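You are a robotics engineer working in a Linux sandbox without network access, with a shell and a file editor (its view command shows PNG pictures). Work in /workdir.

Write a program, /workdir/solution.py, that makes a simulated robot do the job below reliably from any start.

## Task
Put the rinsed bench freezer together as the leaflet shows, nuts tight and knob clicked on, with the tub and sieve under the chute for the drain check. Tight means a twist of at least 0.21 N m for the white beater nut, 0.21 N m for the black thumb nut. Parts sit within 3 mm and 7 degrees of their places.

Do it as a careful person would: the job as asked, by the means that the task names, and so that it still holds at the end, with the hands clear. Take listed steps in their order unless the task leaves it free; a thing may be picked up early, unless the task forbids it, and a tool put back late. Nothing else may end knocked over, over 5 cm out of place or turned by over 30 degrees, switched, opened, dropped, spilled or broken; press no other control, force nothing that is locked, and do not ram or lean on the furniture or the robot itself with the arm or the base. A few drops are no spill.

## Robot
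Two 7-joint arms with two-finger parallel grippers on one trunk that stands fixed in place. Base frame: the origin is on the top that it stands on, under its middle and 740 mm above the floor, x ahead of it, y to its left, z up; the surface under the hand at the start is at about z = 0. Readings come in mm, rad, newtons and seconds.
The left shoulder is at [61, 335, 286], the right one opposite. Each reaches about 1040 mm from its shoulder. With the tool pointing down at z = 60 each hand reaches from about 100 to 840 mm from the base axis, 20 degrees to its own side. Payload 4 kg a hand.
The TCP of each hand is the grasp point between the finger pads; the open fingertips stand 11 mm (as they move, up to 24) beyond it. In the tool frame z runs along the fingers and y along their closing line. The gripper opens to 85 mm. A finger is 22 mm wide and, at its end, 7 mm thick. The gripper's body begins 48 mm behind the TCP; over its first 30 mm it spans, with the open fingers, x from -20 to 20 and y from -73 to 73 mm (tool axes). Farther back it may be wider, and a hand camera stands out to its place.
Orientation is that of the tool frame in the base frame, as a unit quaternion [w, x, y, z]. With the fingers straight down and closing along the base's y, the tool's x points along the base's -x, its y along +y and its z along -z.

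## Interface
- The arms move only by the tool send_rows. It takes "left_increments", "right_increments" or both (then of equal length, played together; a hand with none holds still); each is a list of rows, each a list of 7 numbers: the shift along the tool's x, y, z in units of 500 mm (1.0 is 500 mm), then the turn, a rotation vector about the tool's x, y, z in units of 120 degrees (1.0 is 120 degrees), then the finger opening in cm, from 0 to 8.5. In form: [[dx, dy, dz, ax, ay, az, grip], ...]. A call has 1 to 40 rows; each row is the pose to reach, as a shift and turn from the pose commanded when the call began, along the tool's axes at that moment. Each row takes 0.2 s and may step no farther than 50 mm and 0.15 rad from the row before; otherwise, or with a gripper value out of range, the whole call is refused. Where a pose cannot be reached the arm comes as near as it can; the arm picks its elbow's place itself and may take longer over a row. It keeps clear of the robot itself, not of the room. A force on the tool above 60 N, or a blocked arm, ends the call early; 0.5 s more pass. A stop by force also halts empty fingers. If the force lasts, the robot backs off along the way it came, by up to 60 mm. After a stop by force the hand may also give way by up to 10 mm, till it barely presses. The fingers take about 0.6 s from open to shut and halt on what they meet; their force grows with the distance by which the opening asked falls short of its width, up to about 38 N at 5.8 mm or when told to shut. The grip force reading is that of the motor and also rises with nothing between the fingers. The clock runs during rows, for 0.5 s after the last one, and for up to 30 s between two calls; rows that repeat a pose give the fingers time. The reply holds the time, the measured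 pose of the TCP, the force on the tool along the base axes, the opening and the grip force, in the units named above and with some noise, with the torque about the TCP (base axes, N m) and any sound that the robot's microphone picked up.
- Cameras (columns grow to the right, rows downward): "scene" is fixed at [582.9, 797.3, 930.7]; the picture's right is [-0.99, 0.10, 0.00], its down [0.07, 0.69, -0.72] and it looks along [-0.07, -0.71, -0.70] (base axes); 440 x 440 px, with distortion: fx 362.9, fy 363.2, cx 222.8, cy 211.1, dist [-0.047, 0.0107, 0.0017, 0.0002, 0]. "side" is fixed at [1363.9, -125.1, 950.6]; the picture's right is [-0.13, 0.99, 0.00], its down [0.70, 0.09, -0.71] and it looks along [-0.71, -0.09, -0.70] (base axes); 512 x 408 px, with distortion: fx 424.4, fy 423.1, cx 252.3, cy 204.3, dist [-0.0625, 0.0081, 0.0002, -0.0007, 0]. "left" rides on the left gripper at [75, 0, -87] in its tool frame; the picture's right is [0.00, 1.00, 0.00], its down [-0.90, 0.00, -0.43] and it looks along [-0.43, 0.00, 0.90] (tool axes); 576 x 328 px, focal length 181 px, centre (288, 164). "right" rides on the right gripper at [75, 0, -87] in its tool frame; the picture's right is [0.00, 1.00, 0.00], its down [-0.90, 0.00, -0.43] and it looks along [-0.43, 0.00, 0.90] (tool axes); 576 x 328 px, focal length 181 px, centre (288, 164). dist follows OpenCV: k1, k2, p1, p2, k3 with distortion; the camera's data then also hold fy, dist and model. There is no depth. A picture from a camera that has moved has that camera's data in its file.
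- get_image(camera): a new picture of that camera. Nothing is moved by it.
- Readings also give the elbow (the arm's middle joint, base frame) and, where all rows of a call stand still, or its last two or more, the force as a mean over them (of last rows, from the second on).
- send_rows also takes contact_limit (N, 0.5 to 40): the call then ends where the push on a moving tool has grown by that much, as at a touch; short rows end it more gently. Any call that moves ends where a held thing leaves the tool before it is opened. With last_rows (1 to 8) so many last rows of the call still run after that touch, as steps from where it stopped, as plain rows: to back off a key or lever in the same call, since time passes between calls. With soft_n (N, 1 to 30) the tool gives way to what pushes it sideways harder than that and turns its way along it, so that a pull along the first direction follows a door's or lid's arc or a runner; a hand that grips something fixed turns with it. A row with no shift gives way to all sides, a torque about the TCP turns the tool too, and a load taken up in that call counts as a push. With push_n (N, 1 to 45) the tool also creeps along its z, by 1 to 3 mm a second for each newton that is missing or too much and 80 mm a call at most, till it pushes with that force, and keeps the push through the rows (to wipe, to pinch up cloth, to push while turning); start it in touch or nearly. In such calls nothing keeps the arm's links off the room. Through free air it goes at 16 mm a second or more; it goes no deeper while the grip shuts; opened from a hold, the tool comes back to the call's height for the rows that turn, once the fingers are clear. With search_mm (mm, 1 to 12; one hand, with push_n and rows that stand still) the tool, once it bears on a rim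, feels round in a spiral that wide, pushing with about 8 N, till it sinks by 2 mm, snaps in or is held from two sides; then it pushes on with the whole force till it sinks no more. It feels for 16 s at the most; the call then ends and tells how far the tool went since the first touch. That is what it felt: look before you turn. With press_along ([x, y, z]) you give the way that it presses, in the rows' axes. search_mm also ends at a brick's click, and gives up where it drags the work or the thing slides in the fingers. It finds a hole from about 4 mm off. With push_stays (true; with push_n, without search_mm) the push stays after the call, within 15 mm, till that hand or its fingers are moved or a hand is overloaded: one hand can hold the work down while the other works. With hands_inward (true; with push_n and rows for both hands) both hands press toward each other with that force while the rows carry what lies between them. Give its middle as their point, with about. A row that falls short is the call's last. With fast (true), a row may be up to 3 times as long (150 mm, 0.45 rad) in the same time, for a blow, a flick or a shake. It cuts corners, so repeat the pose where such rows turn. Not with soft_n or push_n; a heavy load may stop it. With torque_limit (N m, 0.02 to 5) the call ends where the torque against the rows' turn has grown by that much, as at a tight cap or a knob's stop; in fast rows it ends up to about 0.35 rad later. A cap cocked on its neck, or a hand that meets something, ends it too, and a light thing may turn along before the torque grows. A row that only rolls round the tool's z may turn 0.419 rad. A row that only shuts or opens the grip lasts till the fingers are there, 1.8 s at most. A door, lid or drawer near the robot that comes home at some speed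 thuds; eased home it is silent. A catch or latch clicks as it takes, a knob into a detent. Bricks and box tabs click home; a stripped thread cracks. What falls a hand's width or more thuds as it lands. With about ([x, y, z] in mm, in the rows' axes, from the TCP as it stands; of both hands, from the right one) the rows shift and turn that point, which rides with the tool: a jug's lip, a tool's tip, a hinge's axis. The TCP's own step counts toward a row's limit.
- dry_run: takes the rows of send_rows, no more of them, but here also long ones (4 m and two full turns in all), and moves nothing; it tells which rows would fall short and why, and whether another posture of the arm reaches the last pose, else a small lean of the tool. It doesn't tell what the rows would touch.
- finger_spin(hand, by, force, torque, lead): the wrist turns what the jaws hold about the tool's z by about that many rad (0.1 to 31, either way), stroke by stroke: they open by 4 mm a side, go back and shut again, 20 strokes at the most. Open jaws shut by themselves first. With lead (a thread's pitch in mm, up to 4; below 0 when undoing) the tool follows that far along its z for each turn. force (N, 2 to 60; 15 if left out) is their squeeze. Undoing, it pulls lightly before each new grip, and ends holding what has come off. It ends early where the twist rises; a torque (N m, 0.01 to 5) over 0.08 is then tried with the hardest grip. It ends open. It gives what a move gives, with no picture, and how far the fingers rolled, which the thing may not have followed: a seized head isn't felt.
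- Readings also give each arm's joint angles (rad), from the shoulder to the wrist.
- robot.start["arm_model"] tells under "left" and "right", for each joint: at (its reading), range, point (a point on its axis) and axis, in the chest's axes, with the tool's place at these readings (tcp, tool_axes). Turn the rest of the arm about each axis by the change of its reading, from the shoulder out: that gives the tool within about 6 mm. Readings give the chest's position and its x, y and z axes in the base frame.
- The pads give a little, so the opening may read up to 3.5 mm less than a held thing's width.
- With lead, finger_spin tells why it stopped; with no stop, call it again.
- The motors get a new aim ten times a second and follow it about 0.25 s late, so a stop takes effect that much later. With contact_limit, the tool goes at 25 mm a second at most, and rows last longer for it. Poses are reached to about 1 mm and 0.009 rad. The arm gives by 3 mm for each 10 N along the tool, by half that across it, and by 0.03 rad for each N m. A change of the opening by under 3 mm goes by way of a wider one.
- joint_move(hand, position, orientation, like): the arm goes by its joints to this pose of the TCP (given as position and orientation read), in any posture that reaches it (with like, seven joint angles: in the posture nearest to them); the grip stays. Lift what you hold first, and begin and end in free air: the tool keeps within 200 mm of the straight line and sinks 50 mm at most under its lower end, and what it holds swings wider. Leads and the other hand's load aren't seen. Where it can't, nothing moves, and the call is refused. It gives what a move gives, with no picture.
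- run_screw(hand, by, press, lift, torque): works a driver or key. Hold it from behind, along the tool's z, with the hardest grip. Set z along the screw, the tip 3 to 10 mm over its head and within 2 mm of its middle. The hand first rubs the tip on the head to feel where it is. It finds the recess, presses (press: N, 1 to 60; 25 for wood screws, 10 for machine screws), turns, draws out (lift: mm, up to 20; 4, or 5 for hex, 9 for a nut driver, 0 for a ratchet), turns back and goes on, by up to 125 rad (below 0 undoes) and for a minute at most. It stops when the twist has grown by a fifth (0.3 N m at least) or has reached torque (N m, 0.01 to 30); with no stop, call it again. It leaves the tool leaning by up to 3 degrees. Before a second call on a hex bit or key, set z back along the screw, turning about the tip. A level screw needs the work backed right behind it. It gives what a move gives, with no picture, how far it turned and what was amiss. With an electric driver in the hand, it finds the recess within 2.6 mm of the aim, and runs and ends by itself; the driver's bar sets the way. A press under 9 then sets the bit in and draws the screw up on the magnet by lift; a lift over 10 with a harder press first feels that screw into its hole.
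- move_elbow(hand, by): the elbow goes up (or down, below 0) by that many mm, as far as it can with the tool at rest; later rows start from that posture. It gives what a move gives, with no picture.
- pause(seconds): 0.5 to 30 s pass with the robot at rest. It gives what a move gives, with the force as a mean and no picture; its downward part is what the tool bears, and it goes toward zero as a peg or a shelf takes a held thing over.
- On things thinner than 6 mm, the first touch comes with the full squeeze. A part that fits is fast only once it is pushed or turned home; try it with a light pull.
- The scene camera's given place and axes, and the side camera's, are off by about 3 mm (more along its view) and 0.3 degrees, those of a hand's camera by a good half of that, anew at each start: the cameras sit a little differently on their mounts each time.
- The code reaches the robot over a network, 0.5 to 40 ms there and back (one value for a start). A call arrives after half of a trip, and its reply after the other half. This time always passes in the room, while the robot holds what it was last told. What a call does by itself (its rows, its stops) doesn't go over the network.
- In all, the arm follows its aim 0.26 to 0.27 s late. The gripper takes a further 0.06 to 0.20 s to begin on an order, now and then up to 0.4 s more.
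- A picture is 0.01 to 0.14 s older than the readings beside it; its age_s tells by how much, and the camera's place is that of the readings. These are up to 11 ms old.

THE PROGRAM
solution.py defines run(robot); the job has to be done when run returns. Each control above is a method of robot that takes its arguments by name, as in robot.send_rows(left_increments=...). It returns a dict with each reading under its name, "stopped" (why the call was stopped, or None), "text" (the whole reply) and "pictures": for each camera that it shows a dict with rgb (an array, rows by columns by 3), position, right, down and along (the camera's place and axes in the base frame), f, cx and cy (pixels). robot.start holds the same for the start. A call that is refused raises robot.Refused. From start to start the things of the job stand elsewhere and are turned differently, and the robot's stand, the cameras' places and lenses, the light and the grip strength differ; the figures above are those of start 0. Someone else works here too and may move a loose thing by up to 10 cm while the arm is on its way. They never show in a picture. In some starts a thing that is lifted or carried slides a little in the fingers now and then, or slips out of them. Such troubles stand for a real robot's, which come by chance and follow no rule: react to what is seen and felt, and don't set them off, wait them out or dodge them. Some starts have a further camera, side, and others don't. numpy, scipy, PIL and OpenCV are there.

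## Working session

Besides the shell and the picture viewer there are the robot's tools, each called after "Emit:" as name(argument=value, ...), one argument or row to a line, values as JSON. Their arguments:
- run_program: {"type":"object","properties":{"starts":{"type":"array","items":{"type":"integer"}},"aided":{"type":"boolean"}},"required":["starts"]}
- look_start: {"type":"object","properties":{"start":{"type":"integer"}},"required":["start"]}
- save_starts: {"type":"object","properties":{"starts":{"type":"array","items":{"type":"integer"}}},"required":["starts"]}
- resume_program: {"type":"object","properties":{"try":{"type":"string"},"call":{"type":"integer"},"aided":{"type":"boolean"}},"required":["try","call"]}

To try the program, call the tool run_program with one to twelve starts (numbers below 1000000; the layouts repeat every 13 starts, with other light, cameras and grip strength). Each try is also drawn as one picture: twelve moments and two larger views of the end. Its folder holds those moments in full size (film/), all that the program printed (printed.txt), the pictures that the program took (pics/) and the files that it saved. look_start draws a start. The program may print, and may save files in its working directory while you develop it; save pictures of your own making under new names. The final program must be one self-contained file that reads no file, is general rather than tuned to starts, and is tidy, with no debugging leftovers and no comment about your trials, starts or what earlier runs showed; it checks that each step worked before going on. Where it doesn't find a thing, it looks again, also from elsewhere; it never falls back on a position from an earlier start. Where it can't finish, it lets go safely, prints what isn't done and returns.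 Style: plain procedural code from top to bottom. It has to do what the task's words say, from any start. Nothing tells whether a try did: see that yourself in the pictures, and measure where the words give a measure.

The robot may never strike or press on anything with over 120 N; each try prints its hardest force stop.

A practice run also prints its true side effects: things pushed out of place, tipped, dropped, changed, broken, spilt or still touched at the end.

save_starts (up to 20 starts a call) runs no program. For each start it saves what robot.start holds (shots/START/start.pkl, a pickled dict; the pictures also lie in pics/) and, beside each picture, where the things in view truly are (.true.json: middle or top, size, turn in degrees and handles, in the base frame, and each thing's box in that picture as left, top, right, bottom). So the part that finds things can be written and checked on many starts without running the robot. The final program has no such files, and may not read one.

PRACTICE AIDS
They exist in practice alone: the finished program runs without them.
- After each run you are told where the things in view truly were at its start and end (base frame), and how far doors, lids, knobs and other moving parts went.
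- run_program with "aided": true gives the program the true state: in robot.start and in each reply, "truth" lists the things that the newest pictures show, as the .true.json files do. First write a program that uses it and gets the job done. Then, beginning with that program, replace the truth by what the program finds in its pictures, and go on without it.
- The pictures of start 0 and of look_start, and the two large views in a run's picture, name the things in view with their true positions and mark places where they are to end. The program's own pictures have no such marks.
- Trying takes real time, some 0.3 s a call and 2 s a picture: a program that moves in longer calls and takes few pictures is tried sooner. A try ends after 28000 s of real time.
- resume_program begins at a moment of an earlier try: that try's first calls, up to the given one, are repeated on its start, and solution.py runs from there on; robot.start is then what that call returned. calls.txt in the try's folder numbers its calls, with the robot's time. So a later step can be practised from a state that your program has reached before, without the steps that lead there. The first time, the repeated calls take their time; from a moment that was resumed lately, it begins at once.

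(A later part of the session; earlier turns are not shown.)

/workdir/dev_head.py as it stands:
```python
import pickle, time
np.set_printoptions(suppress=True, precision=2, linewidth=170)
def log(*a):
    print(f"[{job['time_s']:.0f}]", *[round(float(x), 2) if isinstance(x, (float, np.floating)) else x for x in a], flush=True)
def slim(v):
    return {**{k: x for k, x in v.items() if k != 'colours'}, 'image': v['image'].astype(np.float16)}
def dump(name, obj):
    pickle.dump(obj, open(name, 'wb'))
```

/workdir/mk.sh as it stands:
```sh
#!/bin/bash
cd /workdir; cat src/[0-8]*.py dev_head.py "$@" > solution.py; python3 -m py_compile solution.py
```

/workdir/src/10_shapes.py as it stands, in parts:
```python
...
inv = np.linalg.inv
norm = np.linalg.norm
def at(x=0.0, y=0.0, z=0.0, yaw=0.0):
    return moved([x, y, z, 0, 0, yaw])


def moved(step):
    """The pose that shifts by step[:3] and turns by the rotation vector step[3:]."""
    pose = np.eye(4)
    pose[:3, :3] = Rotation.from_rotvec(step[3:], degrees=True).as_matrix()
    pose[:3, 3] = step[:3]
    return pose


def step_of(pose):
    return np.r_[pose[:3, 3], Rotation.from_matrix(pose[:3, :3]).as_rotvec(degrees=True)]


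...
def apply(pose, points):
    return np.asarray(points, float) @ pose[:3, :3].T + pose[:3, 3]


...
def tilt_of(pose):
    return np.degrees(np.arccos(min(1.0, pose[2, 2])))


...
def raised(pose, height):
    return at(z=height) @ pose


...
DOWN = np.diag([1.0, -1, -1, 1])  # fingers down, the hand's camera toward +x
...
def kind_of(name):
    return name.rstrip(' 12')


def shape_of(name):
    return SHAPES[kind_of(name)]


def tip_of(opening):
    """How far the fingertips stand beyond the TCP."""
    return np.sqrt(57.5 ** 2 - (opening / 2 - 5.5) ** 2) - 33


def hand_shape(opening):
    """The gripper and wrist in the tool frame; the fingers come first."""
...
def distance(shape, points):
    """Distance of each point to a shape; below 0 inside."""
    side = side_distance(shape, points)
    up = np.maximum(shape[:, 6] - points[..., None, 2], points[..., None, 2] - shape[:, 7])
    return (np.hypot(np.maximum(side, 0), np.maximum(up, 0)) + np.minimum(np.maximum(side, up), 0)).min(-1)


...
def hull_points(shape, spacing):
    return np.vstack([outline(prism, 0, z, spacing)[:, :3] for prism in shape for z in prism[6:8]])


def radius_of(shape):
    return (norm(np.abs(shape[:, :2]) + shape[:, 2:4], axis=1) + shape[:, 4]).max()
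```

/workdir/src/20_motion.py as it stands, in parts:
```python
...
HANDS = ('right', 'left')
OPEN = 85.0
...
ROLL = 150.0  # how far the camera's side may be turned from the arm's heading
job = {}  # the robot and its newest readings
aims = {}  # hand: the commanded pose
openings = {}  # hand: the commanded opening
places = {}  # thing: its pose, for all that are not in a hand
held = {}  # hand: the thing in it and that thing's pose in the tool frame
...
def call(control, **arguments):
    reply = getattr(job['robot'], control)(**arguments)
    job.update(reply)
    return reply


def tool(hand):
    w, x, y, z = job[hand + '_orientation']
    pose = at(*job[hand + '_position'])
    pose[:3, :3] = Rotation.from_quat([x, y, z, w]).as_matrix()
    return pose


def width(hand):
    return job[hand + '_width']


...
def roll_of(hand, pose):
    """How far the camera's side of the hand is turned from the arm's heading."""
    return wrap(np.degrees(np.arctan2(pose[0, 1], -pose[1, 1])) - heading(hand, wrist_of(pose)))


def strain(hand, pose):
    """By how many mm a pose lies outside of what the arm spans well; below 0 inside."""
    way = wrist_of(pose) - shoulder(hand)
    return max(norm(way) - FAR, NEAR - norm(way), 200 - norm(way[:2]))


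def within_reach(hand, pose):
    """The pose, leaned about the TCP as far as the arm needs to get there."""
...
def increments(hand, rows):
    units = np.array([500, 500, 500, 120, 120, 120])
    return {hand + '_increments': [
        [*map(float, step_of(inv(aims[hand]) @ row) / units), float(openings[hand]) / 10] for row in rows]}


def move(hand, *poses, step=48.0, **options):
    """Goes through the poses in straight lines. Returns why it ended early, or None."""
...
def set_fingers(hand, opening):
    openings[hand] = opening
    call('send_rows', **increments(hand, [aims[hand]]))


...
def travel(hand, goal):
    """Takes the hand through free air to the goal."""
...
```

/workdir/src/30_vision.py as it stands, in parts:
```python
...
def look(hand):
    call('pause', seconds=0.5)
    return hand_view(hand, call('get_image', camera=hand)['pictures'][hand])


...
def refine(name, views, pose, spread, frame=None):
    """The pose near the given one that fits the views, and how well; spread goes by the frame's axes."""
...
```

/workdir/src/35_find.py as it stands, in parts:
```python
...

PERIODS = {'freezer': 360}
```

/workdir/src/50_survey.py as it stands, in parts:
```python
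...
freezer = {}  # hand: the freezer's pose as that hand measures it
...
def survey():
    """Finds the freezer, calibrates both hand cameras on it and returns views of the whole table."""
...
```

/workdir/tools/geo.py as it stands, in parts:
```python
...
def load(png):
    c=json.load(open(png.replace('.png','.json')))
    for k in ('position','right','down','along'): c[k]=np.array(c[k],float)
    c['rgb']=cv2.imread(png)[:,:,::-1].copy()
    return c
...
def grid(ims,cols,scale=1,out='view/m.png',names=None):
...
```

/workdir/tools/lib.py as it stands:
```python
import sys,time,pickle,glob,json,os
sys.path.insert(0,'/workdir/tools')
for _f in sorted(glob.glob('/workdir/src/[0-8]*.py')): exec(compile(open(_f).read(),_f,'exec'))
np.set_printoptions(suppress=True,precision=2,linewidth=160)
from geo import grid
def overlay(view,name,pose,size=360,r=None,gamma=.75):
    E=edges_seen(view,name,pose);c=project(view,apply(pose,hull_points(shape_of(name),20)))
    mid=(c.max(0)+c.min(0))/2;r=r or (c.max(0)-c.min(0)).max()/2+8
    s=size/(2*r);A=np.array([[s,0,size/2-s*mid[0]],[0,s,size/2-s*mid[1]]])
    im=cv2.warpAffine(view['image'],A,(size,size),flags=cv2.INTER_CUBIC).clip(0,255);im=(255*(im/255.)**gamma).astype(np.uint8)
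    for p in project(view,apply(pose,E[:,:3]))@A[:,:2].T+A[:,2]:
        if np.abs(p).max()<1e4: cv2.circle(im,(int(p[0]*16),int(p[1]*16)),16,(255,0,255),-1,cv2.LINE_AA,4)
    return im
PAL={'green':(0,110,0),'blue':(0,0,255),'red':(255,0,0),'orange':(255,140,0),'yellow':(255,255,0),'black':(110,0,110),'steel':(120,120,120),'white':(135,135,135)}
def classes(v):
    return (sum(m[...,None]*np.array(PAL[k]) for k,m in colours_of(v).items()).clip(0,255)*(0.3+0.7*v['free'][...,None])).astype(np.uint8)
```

```bash
cd /workdir; cat > src/40_plan.py <<'E'
# ---------------------------------------------------------------- grips and where the parts go

ANY = range(0, 360, 30)
# kind: width between the pads, greatest lean of the hand, and the grips, each as x, y, height of
# the fingertips, height of the middle of the gripped band, directions of the camera's side
GRIPS = {
    'gasket': (9, 0, [(72.9, 0, 4, 7, (90, 270))]),
    'seal': (25.2, 0, [(0, 0, 3, 7.5, (0,))]),
    'beater': (26.8, 20, [(0, 0, 32, 42, (0, 180))]),
    'scraper': (12, 30, [(-4, 0, 48, 57, (0, 180))]),
    'white nut': (27.4, 0, [(0, 0, 4, 11, (0,))]),
    'lid': (43, 20, [(0, 36.6, 8.5, 16, ANY)]),
    'black nut': (27.2, 0, [(0, 0, 4, 11, (0,))]),
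    'hopper': (58.4, 30, [(0, 0, 32, 45, (0,))]),
    'guard': (11, 10, [(0, 0, 9, 16, (0,))]),
    'cover': (16, 20, [(0, 0, 10.5, 18, (0,))]),
    'gate': (12, 20, [(0, 0, 77, 82, (0, 180))]),
    'knob': (25.6, 20, [(0, 0, 5, 13, (0,))]),
    'pan': (3, 20, [(50.7, 0, 10.5, 15, (90, 270)), (0, 60.6, 10.5, 15, (0, 180))]),
    'tub': (4.4, 20, [(43.9, 0, 40, 47, (90, 270))]),
    'sieve': (13.4, 30, [(66, 0, 22, 31.5, (0, 180))]),
    'chute': (46, 40, [(0, -4, 10, 19, (90, 270))]),
}
# kind: the turn after which a thing that is not round looks the same
PERIODS = {'freezer': 360, 'leaflet': 360, 'rack': 360, 'scraper': 360, 'lid': 360, 'sieve': 360,
           'chute': 360, 'beater': 180, 'gate': 180, 'pan': 180}


def grips_of(name):
    """Each way to hold a thing: what it costs, and the tool's pose in the thing's frame."""
    across, most, spots = GRIPS[kind_of(name)]
    found = []
    for x, y, low, middle, yaws in spots:
        for lean in range(-most, most + 1, 10):
            beyond = (middle - low - 11 * abs(np.sin(np.radians(lean)))) / np.cos(np.radians(lean))
            leaned = DOWN @ moved([0, 0, 0, 0, lean, 0]) @ at(z=beyond - tip_of(across))
            found += [(abs(lean) / 10, at(x, y, middle, yaw) @ leaned) for yaw in yaws]
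    return sorted(found, key=lambda grip: grip[0])


def likenesses(name, pose):
    """The poses in which a thing lies just the same."""
    return [pose @ at(yaw=yaw) for yaw in range(0, 360, PERIODS.get(kind_of(name), 15))]


def clearance(points, things):
    least = 99.0
    for name, pose in things.items():
        shape, local = shape_of(name), apply(inv(pose), points)
        local = local[(norm(local[:, :2], axis=1) < radius_of(shape) + 15) & (local[:, 2] < shape[:, 7].max() + 15)]
        if len(local):
            least = min(least, distance(shape, local).min())
    return least


def best_stance(hand, name, poses, grip, rise, gaps, bound):
    """The cheapest way for the hand to come down by rise to a grip on the thing in one of the poses.

    Returns the cost, the thing's pose and the opening of the fingers; the pose is None if none will do.
    """
    others = {other: pose for other, pose in places.items() if other != name}
    options = []
    for pose in poses:
        stretch = max(strain(hand, pose @ grip), strain(hand, raised(pose @ grip, rise)))
        roll = roll_of(hand, pose @ grip)
        if stretch <= 0 and abs(roll) <= ROLL:
            options.append(((roll / 120) ** 2 + max(0, stretch + 15) / 20, pose))
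    best = bound, None, None
    for cost, pose in sorted(options, key=lambda option: option[0]):
        for spare in gaps:
            opening = min(OPEN, GRIPS[kind_of(name)][0] + spare)
            base = cost + (gaps[0] - spare) / 12
            if base >= best[0]:
                break
            points = apply(pose @ grip, hull_points(hand_shape(opening), 7))
            path = np.vstack([points + [0, 0, lift] for lift in np.linspace(0, rise, 4)])
            room = clearance(path, others)
            total = base + max(0, 10 - room) ** 2 / 15
            if room > 0.5 and total < best[0] and clearance(path, {name: pose}) > 0.5:
                best = total, pose, opening
    return best


def plan_transfer(name, source, goals, rise, hands=HANDS):
    """The hand, grip, pose at the source, opening and pose at the goal that bring a thing over best."""
    best, plan = 99.0, None
    for lean, grip in grips_of(name):
        for hand in hands:
            cost = lean + 0.3 * (hand == 'left')
            ends = [pose for goal in goals[hand] for pose in likenesses(name, goal)]
            extra, start, opening = best_stance(hand, name, likenesses(name, source), grip, 35, (22, 10), best - cost)
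            if start is not None:
                more, end, _ = best_stance(hand, name, ends, grip, rise, (5,), best - cost - extra)
                if end is not None:
                    best, plan = cost + extra + more, (hand, grip, start, opening, end)
    return plan


E
python3 - <<'E'
p='/workdir/src/35_find.py';s=open(p).read()
s=s.replace("PERIODS = {'freezer': 360}\n","")
open(p,'w').write(s)
E
cat >> dev_head.py <<'E'
KEPT = {}
def keep(label, hand, **more):
    v = look(hand); KEPT[label] = dict(view=slim(v), tool=tool(hand), width=width(hand), places=dict(places), held=dict(held), **more)
    dump('kept.pkl', KEPT); return v
NAMES = {'shaft seal': 'seal', 'lid gasket': 'gasket', 'small beater': 'beater', 'barrel lid': 'lid', 'feed hopper': 'hopper', 'finger guard': 'guard', 'hopper cover': 'cover', 'outlet gate': 'gate', 'drip pan': 'pan', 'drain tub': 'tub', 'small sieve': 'sieve', 'outlet chute': 'chute', 'white beater nut': 'white nut', 'black thumb nut': 'black nut', 'scraper': 'scraper', 'red knob': 'knob'}
def true_places(truth):
    out = {}
    for t in truth:
        k = NAMES.get(t['name'])
        if k is None: continue
        P = at(*t['centre'][:2], 8 if k in ('scraper', 'gate') else 0, t['yaw'])
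        if k == 'sieve': P = P @ at(-34.5)
        if k in ('scraper', 'black nut'): k += ' 2' if k + ' 1' in out else ' 1'
        out[k] = P
    if 'gate' in out: out['rack'] = raised(out['gate'], -8)
    return out
def extra(reply):
    return ' / '.join(l for l in reply['text'].split('\n') if not l.startswith(('left_', 'right_', 'chest', 'time_s')))
E
cat > ex7.py <<'E'
GOALS = {  # pose in freezer frame, z of the part's foot where it can first touch
 'gasket': (at(z=168), 176.3), 'seal': (at(z=88), 176), 'beater': (at(z=94, yaw=90), 176),
 'scraper 1': (at(0, 49.5, 94, 90), 176), 'scraper 2': (at(0, -49.5, 94, -90), 176), 'white nut': (at(z=146), 176),
 'lid': (at(z=178, yaw=90), 200), 'black nut 1': (at(19.7, 91, 184), 200), 'black nut 2': (at(19.7, -91, 184), 200),
 'hopper': (at(-36.6, 0, 182), 202), 'guard': (at(-36.6, 0, 212), 242), 'cover': (at(-36.6, 0, 238), 242),
 'gate': (at(113, 0, 92, 90), 168), 'knob': (at(113, 0, 180), 194), 'pan': (at(191, 0, 5.5), 14), 'tub': (at(191, 0, 8.5), 26),
 'sieve': (at(191, 0, 33, 90), 62), 'chute': (at(147.5, 0, 61, 90), 82)}
def state(hand, name):
    P = inv(freezer[hand]) @ tool(hand) @ held[hand][1]
    return step_of(inv(GOALS[name][0]) @ P)[:2], round(P[2, 3], 1), round(tilt_of(P), 1), 'F', job[hand + '_wrist_force'], job[hand + '_torque'], 'w', width(hand)
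def pick(name, hands=HANDS):
    goal, entry = GOALS[name]; t = time.time()
    plan = plan_transfer(name, places[name], {h: [freezer[h] @ goal] for h in HANDS}, entry + 8 - goal[2, 3], hands)
    if plan is None: log(name, 'NO PLAN'); return None
    hand, grip, start, opening, end = plan
    log(name, hand, 'lean', tilt_of(grip @ DOWN), 'rolls', roll_of(hand, start @ grip), roll_of(hand, end @ grip), opening, 'cpu', time.time() - t)
    openings[hand] = opening
    over = shape_of(name)[:, 7].max() - apply(grip, [0, 0, tip_of(opening)])[2] + 8
    travel(hand, within_reach(hand, raised(start @ grip, over + 35)))
    v = keep(name + ' look', hand)
    new, q = refine(name, [v], start, [6, 6, 0, 0, 0, 5 * (kind_of(name) in PERIODS)])
    log('  seen', step_of(inv(start) @ new), q); KEPT[name + ' look']['fit'] = new
    move(hand, raised(new @ grip, over)); aims[hand] = tool(hand)
    e = move(hand, new @ grip, contact_limit=6)
    log('  down', e, step_of(inv(new @ grip) @ tool(hand)))
    set_fingers(hand, 0)
    g = inv(tool(hand)) @ new; g[1, 3] = inv(grip)[1, 3]
    held[hand] = name, g; del places[name]
    log('  shut', width(hand), job[hand + '_grasp_force'], job[hand + '_wrist_force'])
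    keep(name + ' shut', hand)
    e = move(hand, raised(aims[hand], 30), step=12)
    v = keep(name + ' lifted', hand); inhand(hand, v); log('  lifted', e, width(hand), job[hand + '_wrist_force'], job[hand + '_torque'])
    return hand, end
def inhand(hand, v):
    name, g = held[hand]
    new, q = refine(name, [v], tool(hand) @ g, [4, 0.5, 4, 1, 5, 1], tool(hand) @ at(z=15))
    log('  in hand', step_of(inv(tool(hand) @ at(z=15)) @ new @ inv(g) @ at(z=15)), q)
def hover(hand, end, z):
    name, g = held[hand]
    P = raised(end, z - end[2, 3]) @ inv(g)
    travel(hand, raised(P, 6)); v = keep(name + ' hover', hand); inhand(hand, v)
    aims[hand] = tool(hand); move(hand, P); log('  hover', *state(hand, name))
def lower(hand, end, z, limit=5):
    name, g = held[hand]; aims[hand] = tool(hand)
    e = move(hand, raised(end, z - end[2, 3]) @ inv(g), contact_limit=limit); log('  lower', z, e, *state(hand, name)); return e
def search(hand, mm=3, push=8):
    name, g = held[hand]
    r = call('send_rows', **increments(hand, [aims[hand]] * 2), push_n=push, search_mm=mm, press_along=[*map(float, -aims[hand][2, :3])]); aims[hand] = tool(hand)
    log('  search', extra(r), *state(hand, name))
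def release(hand, spare=6, rise=60):
    name, g = held[hand]; keep(name + ' set', hand); held.pop(hand); places[name] = tool(hand) @ g
    set_fingers(hand, GRIPS[kind_of(name)][0] + spare); keep(name + ' open', hand)
    e = move(hand, raised(aims[hand], 15), contact_limit=8); move(hand, within_reach(hand, raised(aims[hand], rise - 15)))
    v = keep(name + ' done', hand)
    new, q = refine(name, [v], places[name], [2, 2, 4, 1, 1, 2 * (kind_of(name) in PERIODS)])
    log('  done', e, step_of(inv(freezer[hand]) @ new), q, [(t['centre'], t['tilt'], t['foot_top_z']) for t in job.get('truth', []) if NAMES.get(t['name']) == kind_of(name)])
def spin(hand, lead=1.5):
    name, g = held[hand]
    r = call('finger_spin', hand=hand, by=31, force=25, torque=0.3, lead=lead); aims[hand] = tool(hand); openings[hand] = width(hand)
    log('  spin', extra(r), *state(hand, name)); return r
def save_state():
    dump('state.pkl', dict(places=places, freezer=freezer, mounts=mounts, tints=tints, held=held, openings=openings, aims=aims))
E
cat > ex7a.py <<'E'
def run(robot):
    job.update(robot.start, robot=robot)
    T = true_places(robot.start['truth'])
    survey(); places.update(T); places['leaflet'] = at(235, -650, 0, 0)
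    save_state()
    hand, end = pick('gasket'); hover(hand, end, 181); lower(hand, end, 166); release(hand, 8); save_state()
    hand, end = pick('seal'); hover(hand, end, 180); lower(hand, end, 150); e = lower(hand, end, 75)
    keep('seal deep', hand)
    if e and (tool(hand) @ held[hand][1])[2, 3] > 105: search(hand); lower(hand, end, 75)
    release(hand, 5, 110); save_state()
    hand, end = pick('beater'); hover(hand, end, 180); lower(hand, end, 150); lower(hand, end, 80); keep('beater deep', hand); search(hand); lower(hand, end, 75); release(hand, 6, 80); save_state()
    for name in ('scraper 1', 'scraper 2'):
        hand, end = pick(name); hover(hand, end, 180); lower(hand, end, 145); lower(hand, end, 80); keep(name + ' deep', hand); search(hand); lower(hand, end, 75); release(hand, 6, 60); save_state()
    hand, end = pick('white nut'); hover(hand, end, 180); lower(hand, end, 140); keep('nut deep', hand); search(hand, 3, 6); spin(hand); release(hand, 10); save_state()
E
./mk.sh ex7.py ex7a.py
```

```text
(no output)
```

Emit:
run_program(
  starts=[7],
  aided=true,
)

```text
start 7: the program crashed; ended at 91 s after 58 calls; force stops 0; side effects: none; picture: runs/010_start7/film.png
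truly, at the start (base frame, mm): shaft seal middle [611.0, -371.0, 6.0], turned 7.0 degrees; lid gasket middle [313.0, -439.0, 5.0], turned 115.0 degrees; small beater middle [490.0, -466.0, 26.0], turned 151.0 degrees; scraper middle [589.0, -625.0, 41.0], turned 83.0 degrees; scraper middle [596.0, -572.0, 41.0], turned 83.0 degrees; barrel lid middle [383.0, -685.0, 12.0], turned 20.0 degrees; feed hopper middle [236.0, 12.0, 29.0], turned -137.0 degrees; finger guard middle [267.0, 187.0, 11.0], turned -34.0 degrees; hopper cover middle [405.0, 219.0, 13.0], turned 166.0 degrees; outlet gate middle [604.0, -509.0, 58.0], turned 83.0 degrees; drip pan middle [560.0, -69.0, 10.0], turned 83.0 degrees; drain tub middle [580.0, 75.0, 27.0], turned 61.0 degrees; small sieve middle [364.0, -52.0, 18.0], turned 73.0 degrees; outlet chute middle [371.0, 101.0, 14.0], turned 121.0 degrees; white beater nut middle [608.0, -430.0, 9.0], turned -30.0 degrees; black thumb nut middle [608.0, 207.0, 9.0], turned -106.0 degrees
truly, at the end (base frame, mm): shaft seal middle [611.0, -371.0, 6.0], turned 7.0 degrees; lid gasket middle [313.0, -439.0, 5.0], turned 115.0 degrees; small beater middle [490.0, -466.0, 26.0], turned 151.0 degrees; scraper middle [589.0, -625.0, 41.0], turned 83.0 degrees; scraper middle [596.0, -572.0, 41.0], turned 83.0 degrees; barrel lid middle [383.0, -685.0, 12.0], turned 20.0 degrees; feed hopper middle [236.0, 12.0, 29.0], turned -137.0 degrees; finger guard middle [267.0, 187.0, 11.0], turned -34.0 degrees; hopper cover middle [405.0, 219.0, 13.0], turned 166.0 degrees; outlet gate middle [604.0, -509.0, 58.0], turned 83.0 degrees; drip pan middle [560.0, -69.0, 10.0], turned 83.0 degrees; drain tub middle [580.0, 75.0, 27.0], turned 61.0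 degrees; small sieve middle [364.0, -52.0, 18.0], turned 73.0 degrees; outlet chute middle [371.0, 101.0, 14.0], turned 121.0 degrees; white beater nut middle [608.0, -430.0, 9.0], turned -30.0 degrees; black thumb nut middle [608.0, 207.0, 9.0], turned -106.0 degrees
[58] right [ 355.63 -250.46   -0.     -0.      0.     -0.03] [-0.19  1.32 -0.03 -0.16 -0.16 -0.15] 0.73
[91] left [ 355.06 -249.9     0.     -0.      0.     -0.08] [ 0.24 -1.1   0.38 -0.01 -0.16 -0.14] 0.8
[91] gasket NO PLAN
Traceback (most recent call last):
  File "solution.py", line 936, in run
    hand, end = pick('gasket'); hover(hand, end, 181); lower(hand, end, 166); release(hand, 8); save_state()
    ^^^^^^^^^
TypeError: cannot unpack non-iterable NoneType object
```

```bash
cd /workdir; cat >> dev_head.py <<'E'
COUNT = [0]
_call = call
def call(control, **arguments):
    COUNT[0] += 1
    return _call(control, **arguments)
def save_state(tag=''):
    dump(f'state_{COUNT[0]}.pkl', dict(places=places, freezer=freezer, mounts=mounts, tints=tints, held=held, openings=openings, aims=aims, arm_model=job['arm_model'], more=MORE)); log('STATE', COUNT[0], tag)
MORE = {}
def load_state(robot, folder, n):
    s = pickle.load(open(f'/workdir/runs/{folder}/state_{n}.pkl', 'rb')); COUNT[0] = n
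    job.update(robot.start, robot=robot, arm_model=s.pop('arm_model')); MORE.update(s.pop('more'))
    for k, v in s.items(): globals()[k].update(v)
    call('pause', seconds=0.5)
E
python3 - <<'E'
p='/workdir/ex7.py';s=open(p).read()
s=s[:s.index('def save_state')]
s=s.replace("'gasket': (at(z=168), 176.3), 'seal': (at(z=88), 176)","'gasket': (at(z=173.5), 176.3), 'seal': (at(z=104), 176)")
open(p,'w').write(s)
E
cat > /tmp/plan.py <<'E'
exec(open('tools/lib.py').read());exec(open('dev_head.py').read());exec(open('ex7.py').read())
for s in map(int,sys.argv[1:]):
    d=pickle.load(open(f'shots/{s}/start.pkl','rb'));job.update(d);places.clear()
    T={}
    for f in glob.glob(f'shots/{s}/pics/*.true.json'):
        for t in json.load(open(f))['things']: T[t['name'],t['centre'][0]]=t
    places.update(true_places(T.values()));places['stand']=at()
    F={0:at(393,-173.5,0,45),4:at(357.5,-138.8,0,45)}.get(s,at(355.6,-250));places['freezer']=F;places['leaflet']=F@at(-130,-400)
    out=[]
    for name,(goal,entry) in GOALS.items():
        if name in places:
            t=time.time();p=plan_transfer(name,places[name],{h:[F@goal] for h in HANDS},entry+8-goal[2,3])
            out.append(f'{name}:'+('NONE' if p is None else f'{p[0][0]} {tilt_of(p[1]@DOWN):.0f} {roll_of(p[0],p[2]@p[1]):.0f}/{roll_of(p[0],p[4]@p[1]):.0f} {p[3]:.0f}')+(f' ({time.time()-t:.0f}s)' if time.time()-t>1.5 else ''))
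        places[name]=F@goal
    print(s,' | '.join(out),flush=True)
E
python3 /tmp/plan.py 7 0 4 5 8 3
```

```text
7 gasket:r 0 18/-1 31 | seal:NONE | beater:r 0 -11/75 49 | scraper 1:r 10 -63/-103 34 | scraper 2:r 10 -67/73 34 | white nut:r 0 -50/-15 49 | lid:r 0 -24/-17 65 | black nut 1:l 0 -3/-33 49 | hopper:r 0 -5/-2 80 | guard:r 0 3/-2 33 | cover:r 0 3/-2 38 | gate:r 0 -79/79 34 | pan:r 0 52/-16 25 | tub:NONE (2s) | sieve:r 0 28/73 35 | chute:r 30 -18/-7 68
0 gasket:r 0 18/1 31 | seal:NONE | beater:r 0 -15/-70 49 | scraper 1:NONE | scraper 2:NONE | white nut:r 0 18/20 49 | lid:r 0 -34/22 65 | black nut 1:r 0 3/5 49 | hopper:r 0 -14/7 80 | guard:r 0 3/7 33 | cover:r 0 -1/7 38 | gate:r 0 -48/-75 34 | pan:r 0 -86/7 25 | tub:NONE (3s) | sieve:l 0 17/-8 35 | chute:l 40 30/68 68
4 gasket:r 0 6/-6 31 | seal:NONE | beater:r 0 -12/-78 49 | scraper 1:NONE | scraper 2:NONE | white nut:r 0 -4/12 49 | lid:r 0 -40/14 65 | black nut 1:r 0 6/-2 49 | hopper:r 10 42/-1 80 | guard:r 0 -4/-1 33 | cover:r 0 5/-1 38 | gate:r 0 -53/-81 34 | pan:r 0 81/14 25 | tub:NONE (2s) | sieve:l 0 13/-8 35 | chute:r 40 -23/6 68
5 gasket:r 0 -7/-1 31 | seal:NONE | beater:r 0 -39/75 49 | scraper 1:r 10 -51/-103 34 | scraper 2:r 10 -55/73 34 | white nut:r 0 -57/-15 49 | lid:r 0 -116/-17 65 | black nut 1:r 0 5/47 49 | hopper:r 0 6/-2 80 | guard:r 0 -2/-2 33 | cover:r 0 5/-2 38 | gate:r 0 -65/79 34 | pan:r 0 51/-16 25 | tub:NONE (2s) | sieve:r 10 -21/67 35 | chute:NONE
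8 gasket:r 0 -2/-1 31 | seal:NONE | beater:r 10 -46/65 49 | scraper 1:r 10 -58/-103 34 | white nut:r 0 -49/-15 49 | lid:r 0 -61/-17 65 | black nut 1:r 0 -3/47 49 | hopper:l 0 -44/6 80 | guard:r 0 3/-2 33 | cover:r 0 -3/-2 38 | gate:r 0 -69/79 34 | pan:r 0 59/-16 25 | tub:NONE (2s) | sieve:r 0 54/73 35 | chute:r 40 -26/-7 68
3 gasket:r 0 50/-1 31 | seal:NONE | beater:r 0 3/75 49 | scraper 1:r 10 -57/-103 34 | scraper 2:r 10 -61/73 34 | white nut:r 0 -5/-15 49 | lid:r 0 -98/-17 65 | black nut 1:r 0 -26/47 49 | hopper:r 0 3/-2 80 | guard:r 0 -4/-2 33 | cover:l 0 -6/6 38 | gate:r 0 -72/79 34 | pan:r 0 63/-2 25 | tub:NONE (2s) | sieve:NONE | chute:r 40 -116/-7 68
```

```bash
cd /workdir; sed -i "s/'seal': (at(z=104), 176)/'seal': (at(z=122), 176)/" ex7.py; python3 /tmp/plan.py 7 | cut -c1-200; ./mk.sh ex7.py ex7a.py
```

```text
7 gasket:r 0 18/-1 31 | seal:r 0 -4/-0 47 | beater:r 0 -11/75 49 | scraper 1:r 10 -63/-103 34 | scraper 2:r 10 -67/73 34 | white nut:r 0 -50/-15 49 | lid:r 0 -24/-17 65 | black nut 1:l 0 -3/-33 49 | h
```

Emit:
run_program(
  starts=[7],
  aided=true,
)

```text
start 7: the program ran to its end; ended at 384 s after 231 calls; force stops 0; side effects: none; picture: runs/011_start7/film.png
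truly, at the start (base frame, mm): shaft seal middle [611.0, -371.0, 6.0], turned 7.0 degrees; lid gasket middle [313.0, -439.0, 5.0], turned 115.0 degrees; small beater middle [490.0, -466.0, 26.0], turned 151.0 degrees; scraper middle [589.0, -625.0, 41.0], turned 83.0 degrees; scraper middle [596.0, -572.0, 41.0], turned 83.0 degrees; barrel lid middle [383.0, -685.0, 12.0], turned 20.0 degrees; feed hopper middle [236.0, 12.0, 29.0], turned -137.0 degrees; finger guard middle [267.0, 187.0, 11.0], turned -34.0 degrees; hopper cover middle [405.0, 219.0, 13.0], turned 166.0 degrees; outlet gate middle [604.0, -509.0, 58.0], turned 83.0 degrees; drip pan middle [560.0, -69.0, 10.0], turned 83.0 degrees; drain tub middle [580.0, 75.0, 27.0], turned 61.0 degrees; small sieve middle [364.0, -52.0, 18.0], turned 73.0 degrees; outlet chute middle [371.0, 101.0, 14.0], turned 121.0 degrees; white beater nut middle [608.0, -430.0, 9.0], turned -30.0 degrees; black thumb nut middle [608.0, 207.0, 9.0], turned -106.0 degrees
truly, at the end (base frame, mm): shaft seal middle [355.0, -250.0, 101.0], turned 41.0 degrees; lid gasket middle [356.0, -251.0, 173.0], turned 135.0 degrees; small beater middle [355.0, -250.0, 124.0], turned -88.0 degrees; scraper middle [354.0, -201.0, 135.0], turned 90.0 degrees; scraper middle [357.0, -298.0, 135.0], turned -90.0 degrees; barrel lid middle [383.0, -685.0, 12.0], turned 20.0 degrees; feed hopper middle [236.0, 12.0, 29.0], turned -137.0 degrees; finger guard middle [267.0, 187.0, 11.0], turned -34.0 degrees; hopper cover middle [405.0, 219.0, 13.0], turned 166.0 degrees; outlet gate middle [604.0, -509.0, 58.0], turned 83.0 degrees; drip pan middle [560.0, -69.0, 10.0], turned 83.0 degrees; drain tub middle [580.0, 75.0, 27.0], turned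 61.0 degrees; small sieve middle [364.0, -52.0, 18.0], turned 73.0 degrees; outlet chute middle [371.0, 101.0, 14.0], turned 121.0 degrees; white beater nut middle [355.0, -250.0, 162.0], turned 156.0 degrees; black thumb nut middle [608.0, 207.0, 9.0], turned -106.0 degrees
   lifted None 12.0 [0.0, 0.0, 0.7] [0.0, 0.04, -0.03]
[254]   in hand [ 0.29  0.11 -1.05 -0.13  5.29  0.05] 0.62
[255]   hover [1.16 0.88] 179.8 0.4 F [-0.1, 0.8, -0.2] [-0.01, -0.01, -0.02] w 12.0
[257]   lower 145 None [-0.64  0.32] 144.6 0.2 F [0.1, -0.8, 0.0] [0.0, -0.01, 0.0] w 12.0
[258]   lower 80 stopped in row 1 (right hand): the force on the tool changed by as much as was asked; the commanded pose now lies on the row's line, as far along as the tool got [-0.54  0.32] 137.2 0.2 F [0.3, -0.1, 0.6] [0.02, 0.02, -0.03] w 12.0
[265]   search right joints allow a turn about the tool's z of: [4.712, -1.745] / the right tool went since the first touch: [1.4, 1.3, -36.0] / stopped in row 2 (right hand): it sank and bears again, or is held from two sides; the commanded pose is now the measured one [-2.96  1.31] 101.0 1.1 F [-0.9, -0.1, 1.6] [-0.04, 0.02, 0.01] w 12.0
[266]   lower 75 stopped in row 1 (right hand): the force on the tool changed by as much as was asked; the commanded pose now lies on the row's line, as far along as the tool got [-2.96  1.41] 101.0 1.1 F [0.1, -0.1, 1.1] [-0.02, 0.02, -0.02] w 12.0
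[272]   done None [  1.09 -46.12 103.45   0.06   1.08 -90.13] 0.8 [([354.0, -201.0, 135.0], 0, [102.0, 168.0]), ([357.0, -298.0, 135.0], 0, [102.0, 168.0])]
[272] STATE 202 
[272] white nut right lean 0.0 rolls -49.67 -15.08 49.4 cpu 0.18
[278]   seen [ 0.19 -0.03 -0.   -0.   -0.    0.  ] 0.67
[280]   down None [-0.52  0.35  0.51  0.02  0.26 -0.1 ]
[281]   shut 26.9 20.9 [-0.1, -0.5, 0.4]
[284]   in hand [-6.09 -0.06  6.59  0.06 -3.24 -0.  ] 0.78
[284]   lifted None 26.9 [0.4, -0.2, 0.9] [0.01, -0.01, 0.01]
[288]   in hand [-1.2   0.58  0.47  0.08  2.5   0.02] 0.67
[289]   hover [0.43 0.06] 179.7 0.4 F [-1.0, 1.7, -0.4] [0.01, -0.04, 0.0] w 26.9
[291]   lower 140 stopped in row 1 (right hand): the force on the tool changed by as much as was asked; the commanded pose now lies on the row's line, as far along as the tool got [0.09 0.52] 155.2 0.1 F [0.0, -0.1, 0.5] [0.05, -0.05, 0.04] w 26.9
[309]   search right joints allow a turn about the tool's z of: [4.363, -4.712] / the right tool went since the first touch: [-0.7, 0.2, -0.8] [-0.08  0.53] 154.1 0.9 F [-4.3, 0.3, 8.3] [0.06, -0.11, -0.01] w 26.1
[378]   spin fingers rolled: 16.581 / strokes: 6 [-1.62  1.51] 153.3 0.9 F [-0.1, -0.9, -0.7] [-0.01, -0.01, -0.04] w 39.2
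[384]   done None [ -0.38   0.56 155.13  -0.76   0.57 133.59] 0.74 [([355.0, -250.0, 162.0], 0, [153.0, 171.0])]
[384] STATE 231
```

```bash
cd /workdir; sed -e 's/stopped in row . (right hand): the force on the tool changed by as much as was asked; the commanded pose now lies on the row.s line, as far along as the tool got/TOUCH/' runs/011_start7/printed.txt | cut -c1-330 | head -75
```

```text
[58] right [ 355.67 -250.42   -0.     -0.      0.      0.  ] [-0.21  1.31 -0.   -0.17 -0.17 -0.18] 0.73
[91] left [ 355.03 -250.04    0.     -0.      0.     -0.15] [ 0.01 -0.9   0.39  0.05 -0.07 -0.17] 0.79
[91] STATE 58 
[91] gasket right lean 0.0 rolls 17.88 -1.31 31 cpu 0.32
[102]   seen [ 0.87  1.13  0.    0.    0.   -0.  ] 0.65
[104]   down None [ 0.2   0.35 -0.01 -0.   -0.    0.15]
[105]   shut 7.2 20.7 [-0.2, -0.7, 1.2]
[108]   in hand [ 1.1   0.55  0.36  0.15 -0.53  0.07] 0.69
[108]   lifted None 7.2 [-0.6, 0.5, 0.4] [-0.02, 0.02, -0.01]
[112]   in hand [ 0.78  0.45  2.29  0.39 -0.12  0.05] 0.67
[113]   hover [ 0.48 -0.12] 180.7 0.3 F [0.1, -0.1, -0.2] [-0.03, -0.01, 0.02] w 7.2
[115]   lower 166 TOUCH [-0.1   0.46] 171.2 0.1 F [0.1, -0.4, 0.5] [-0.01, 0.03, 0.0] w 7.2
[120]   done None [  0.34  -0.64 167.54  -0.06   0.24 -89.97] 0.85 [([356.0, -251.0, 173.0], 0, [168.0, 178.0])]
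[120] STATE 84 
[120] seal right lean 0.0 rolls -3.75 -0.08 47.2 cpu 0.12
[124]   seen [-0.2  -0.68  0.   -0.    0.   -0.  ] 0.87
[126]   down None [-0.56  0.43  1.66 -0.01 -0.11  0.15]
[128]   shut 23.3 20.6 [-0.4, 0.6, 0.0]
[131]   in hand [-0.76  0.49 -0.03 -0.1  -2.46  0.02] 0.72
[131]   lifted None 23.3 [1.2, 0.5, -0.4] [0.01, 0.01, 0.0]
[135]   in hand [-0.66  0.37 -1.52 -0.15 -0.81  0.02] 0.67
[136]   hover [ 0.41 -0.02] 180.6 0.3 F [-1.1, -0.1, -0.7] [0.03, -0.01, -0.04] w 23.3
[138]   lower 150 None [-0.49  0.17] 148.8 0.3 F [-0.4, -0.3, 0.2] [-0.03, 0.0, 0.01] w 23.3
[141]   lower 75 TOUCH [-0.47  0.19] 93.5 0.3 F [0.6, 0.3, -0.5] [-0.02, 0.03, 0.01] w 23.3
[148]   done None [-1.92 -0.72 91.02 -0.23  0.47 14.85] 0.72 [([355.0, -250.0, 101.0], 0, [95.0, 107.0])]
[148] STATE 112 
[148] beater right lean 0.0 rolls -11.46 74.92 48.8 cpu 0.06
[152]   seen [ 0.97 -0.15  0.   -0.    0.   -0.61] 0.83
[154]   down None [-0.45  0.37 -0.25  0.06  0.22 -0.18]
[155]   shut 26.9 21.3 [0.6, 0.2, 0.6]
[158]   in hand [ 0.07  0.07  0.06 -0.46 -0.43 -0.05] 0.69
[158]   lifted None 26.9 [-0.6, -0.8, -2.1] [-0.02, -0.02, 0.03]
[164]   in hand [-0.97  0.55 -1.08  0.08  0.92 -0.01] 0.72
[165]   hover [0.06 0.15] 179.4 0.0 F [-0.5, 0.2, -2.8] [-0.02, 0.01, 0.04] w 26.9
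[166]   lower 150 None [-0.54 -0.45] 150.7 0.0 F [-0.3, 0.2, -2.8] [-0.01, 0.01, 0.02] w 26.9
[170]   lower 80 TOUCH [0.86 0.15] 97.7 0.0 F [0.0, -0.6, -2.1] [0.0, 0.01, 0.01] w 26.9
[178]   search right joints allow a turn about the tool's z of: [5.934, -3.316] / the right tool went since the first touch: [-1.2, 0.1, 0.0] / stopped in row 2 (right hand): it sank and bears again, or is held from two sides; the commanded pose is now the measured one [0.68 0.17] 97.7 0.9 F [1.5, 0.5, -1.7] [0.01, 0.0, 0.0] w 2
[179]   lower 75 TOUCH [0.68 0.17] 97.7 0.9 F [0.6, 0.9, -1.9] [0.0, -0.03, -0.02] w 26.9
[185]   done None [ 0.79 -0.88 97.93 -0.51 -0.19 90.02] 0.83 [([355.0, -250.0, 124.0], 0, [98.0, 150.0])]
[185] STATE 142 
[185] scraper 1 right lean 0.0 rolls 112.49 67.05 34 cpu 0.16
[190]   seen [-0.84 -0.82 -0.   -0.    0.   -2.28] 0.72
[193]   down None [-0.36 -0.21  1.1   0.    0.    0.21]
[194]   shut 12.1 20.8 [-0.2, -0.1, 0.2]
[197]   in hand [-1.35  0.05  2.05 -0.31 -2.44  0.01] 0.66
[197]   lifted None 12.1 [-0.4, 0.4, -0.3] [0.01, 0.01, 0.02]
[203]   in hand [-1.47 -0.1   1.89  0.36  1.45 -0.  ] 0.78
[204]   hover [ 0.   -0.06] 180.5 0.1 F [-0.3, 0.5, 0.5] [-0.01, 0.03, -0.01] w 12.1
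[205]   lower 145 None [ 1.   -0.26] 144.7 0.2 F [-0.2, 0.4, -0.2] [0.01, 0.0, -0.03] w 12.1
[208]   lower 80 TOUCH [-0.6   0.08] 101.0 0.0 F [-0.5, -0.5, 1.4] [0.0, 0.02, -0.02] w 12.1
[226]   search right joints allow a turn about the tool's z of: [5.76, -3.316] / the right tool went since the first touch: [-2.4, 0.8, -0.5] [-0.31  1.48] 100.6 0.5 F [1.3, -2.8, 6.9] [-0.13, -0.12, 0.03] w 12.1
[227]   lower 75 TOUCH [0.09 1.76] 100.7 0.6 F [0.5, -0.3, 1.7] [-0.05, -0.02, 0.02] w 12.1
[233]   done None [ -1.87  48.65 103.52  -0.21  -0.12  89.86] 0.83 [([353.0, -202.0, 135.0], 0, [102.0, 168.0]), ([596.0, -572.0, 41.0], 0, [8.0, 75.0])]
[233] STATE 172 
[233] scraper 2 right lean 0.0 rolls -72.34 83.41 34 cpu 0.16
[240]   seen [-0.05  0.71 -0.   -0.   -0.    1.43] 0.67
[242]   down None [-0.47  0.75  0.4  -0.08  0.08 -0.06]
[244]   shut 12.0 21.1 [-0.1, 1.0, 1.3]
[247]   in hand [-2.49 -0.28  2.75  0.45 -0.96 -0.14] 0.87
[247]   lifted None 12.0 [0.0, 0.0, 0.7] [0.0, 0.04, -0.03]
[254]   in hand [ 0.29  0.11 -1.05 -0.13  5.29  0.05] 0.62
[255]   hover [1.16 0.88] 179.8 0.4 F [-0.1, 0.8, -0.2] [-0.01, -0.01, -0.02] w 12.0
[257]   lower 145 None [-0.64  0.32] 144.6 0.2 F [0.1, -0.8, 0.0] [0.0, -0.01, 0.0] w 12.0
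[258]   lower 80 TOUCH [-0.54  0.32] 137.2 0.2 F [0.3, -0.1, 0.6] [0.02, 0.02, -0.03] w 12.0
[265]   search right joints allow a turn about the tool's z of: [4.712, -1.745] / the right tool went since the first touch: [1.4, 1.3, -36.0] / stopped in row 2 (right hand): it sank and bears again, or is held from two sides; the commanded pose is now the measured one [-2.96  1.31] 101.0 1.1 F [-0.9, -0.1, 1.6] [-0.04, 0.02, 0
[266]   lower 75 TOUCH [-2.96  1.41] 101.0 1.1 F [0.1, -0.1, 1.1] [-0.02, 0.02, -0.02] w 12.0
[272]   done None [  1.09 -46.12 103.45   0.06   1.08 -90.13] 0.8 [([354.0, -201.0, 135.0], 0, [102.0, 168.0]), ([357.0, -298.0, 135.0], 0, [102.0, 168.0])]
[272] STATE 202 
[272] white nut right lean 0.0 rolls -49.67 -15.08 49.4 cpu 0.18
[278]   seen [ 0.19 -0.03 -0.   -0.   -0.    0.  ] 0.67
[280]   down None [-0.52  0.35  0.51  0.02  0.26 -0.1 ]
[281]   shut 26.9 20.9 [-0.1, -0.5, 0.4]
[284]   in hand [-6.09 -0.06  6.59  0.06 -3.24 -0.  ] 0.78
[284]   lifted None 26.9 [0.4, -0.2, 0.9] [0.01, -0.01, 0.01]
[288]   in hand [-1.2   0.58  0.47  0.08  2.5   0.02] 0.67
```

```bash
cd /workdir; cat > tools/kept.py <<'E'
exec(open('/workdir/tools/lib.py').read())
def loadk(run):
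    K=pickle.load(open(f'/workdir/runs/{run}/kept.pkl','rb'))
    for k in K.values(): k['view']['image']=k['view']['image'].astype(np.float32)
    return K
def crop(k,x0=168,x1=408,y0=60,y1=270): return (255*(k['view']['image'][y0:y1,x0:x1].clip(0,255)/255)**.75).astype(np.uint8)
E
cat > /tmp/a.py <<'E'
exec(open('tools/kept.py').read())
K=loadk('011_start7');print(list(K))
ks=['gasket hover','gasket done','seal lifted','seal hover','seal deep','seal done','beater hover','beater deep','beater done','scraper 1 hover','scraper 1 deep','scraper 1 done','white nut lifted','white nut hover','nut deep','white nut done']
grid([crop(K[k]) for k in ks],4,1.9,names=ks)
E
python3 /tmp/a.py
```

```text
['gasket look', 'gasket shut', 'gasket lifted', 'gasket hover', 'gasket set', 'gasket open', 'gasket done', 'seal look', 'seal shut', 'seal lifted', 'seal hover', 'seal deep', 'seal set', 'seal open', 'seal done', 'beater look', 'beater shut', 'beater lifted', 'beater hover', 'beater deep', 'beater set', 'beater open', 'beater done', 'scraper 1 look', 'scraper 1 shut', 'scraper 1 lifted', 'scraper 1 hover', 'scraper 1 deep', 'scraper 1 set', 'scraper 1 open', 'scraper 1 done', 'scraper 2 look', 'scraper 2 shut', 'scraper 2 lifted', 'scraper 2 hover', 'scraper 2 deep', 'scraper 2 set', 'scraper 2 open', 'scraper 2 done', 'white nut look', 'white nut shut', 'white nut lifted', 'white nut hover', 'nut deep', 'white nut set', 'white nut open', 'white nut done']
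```

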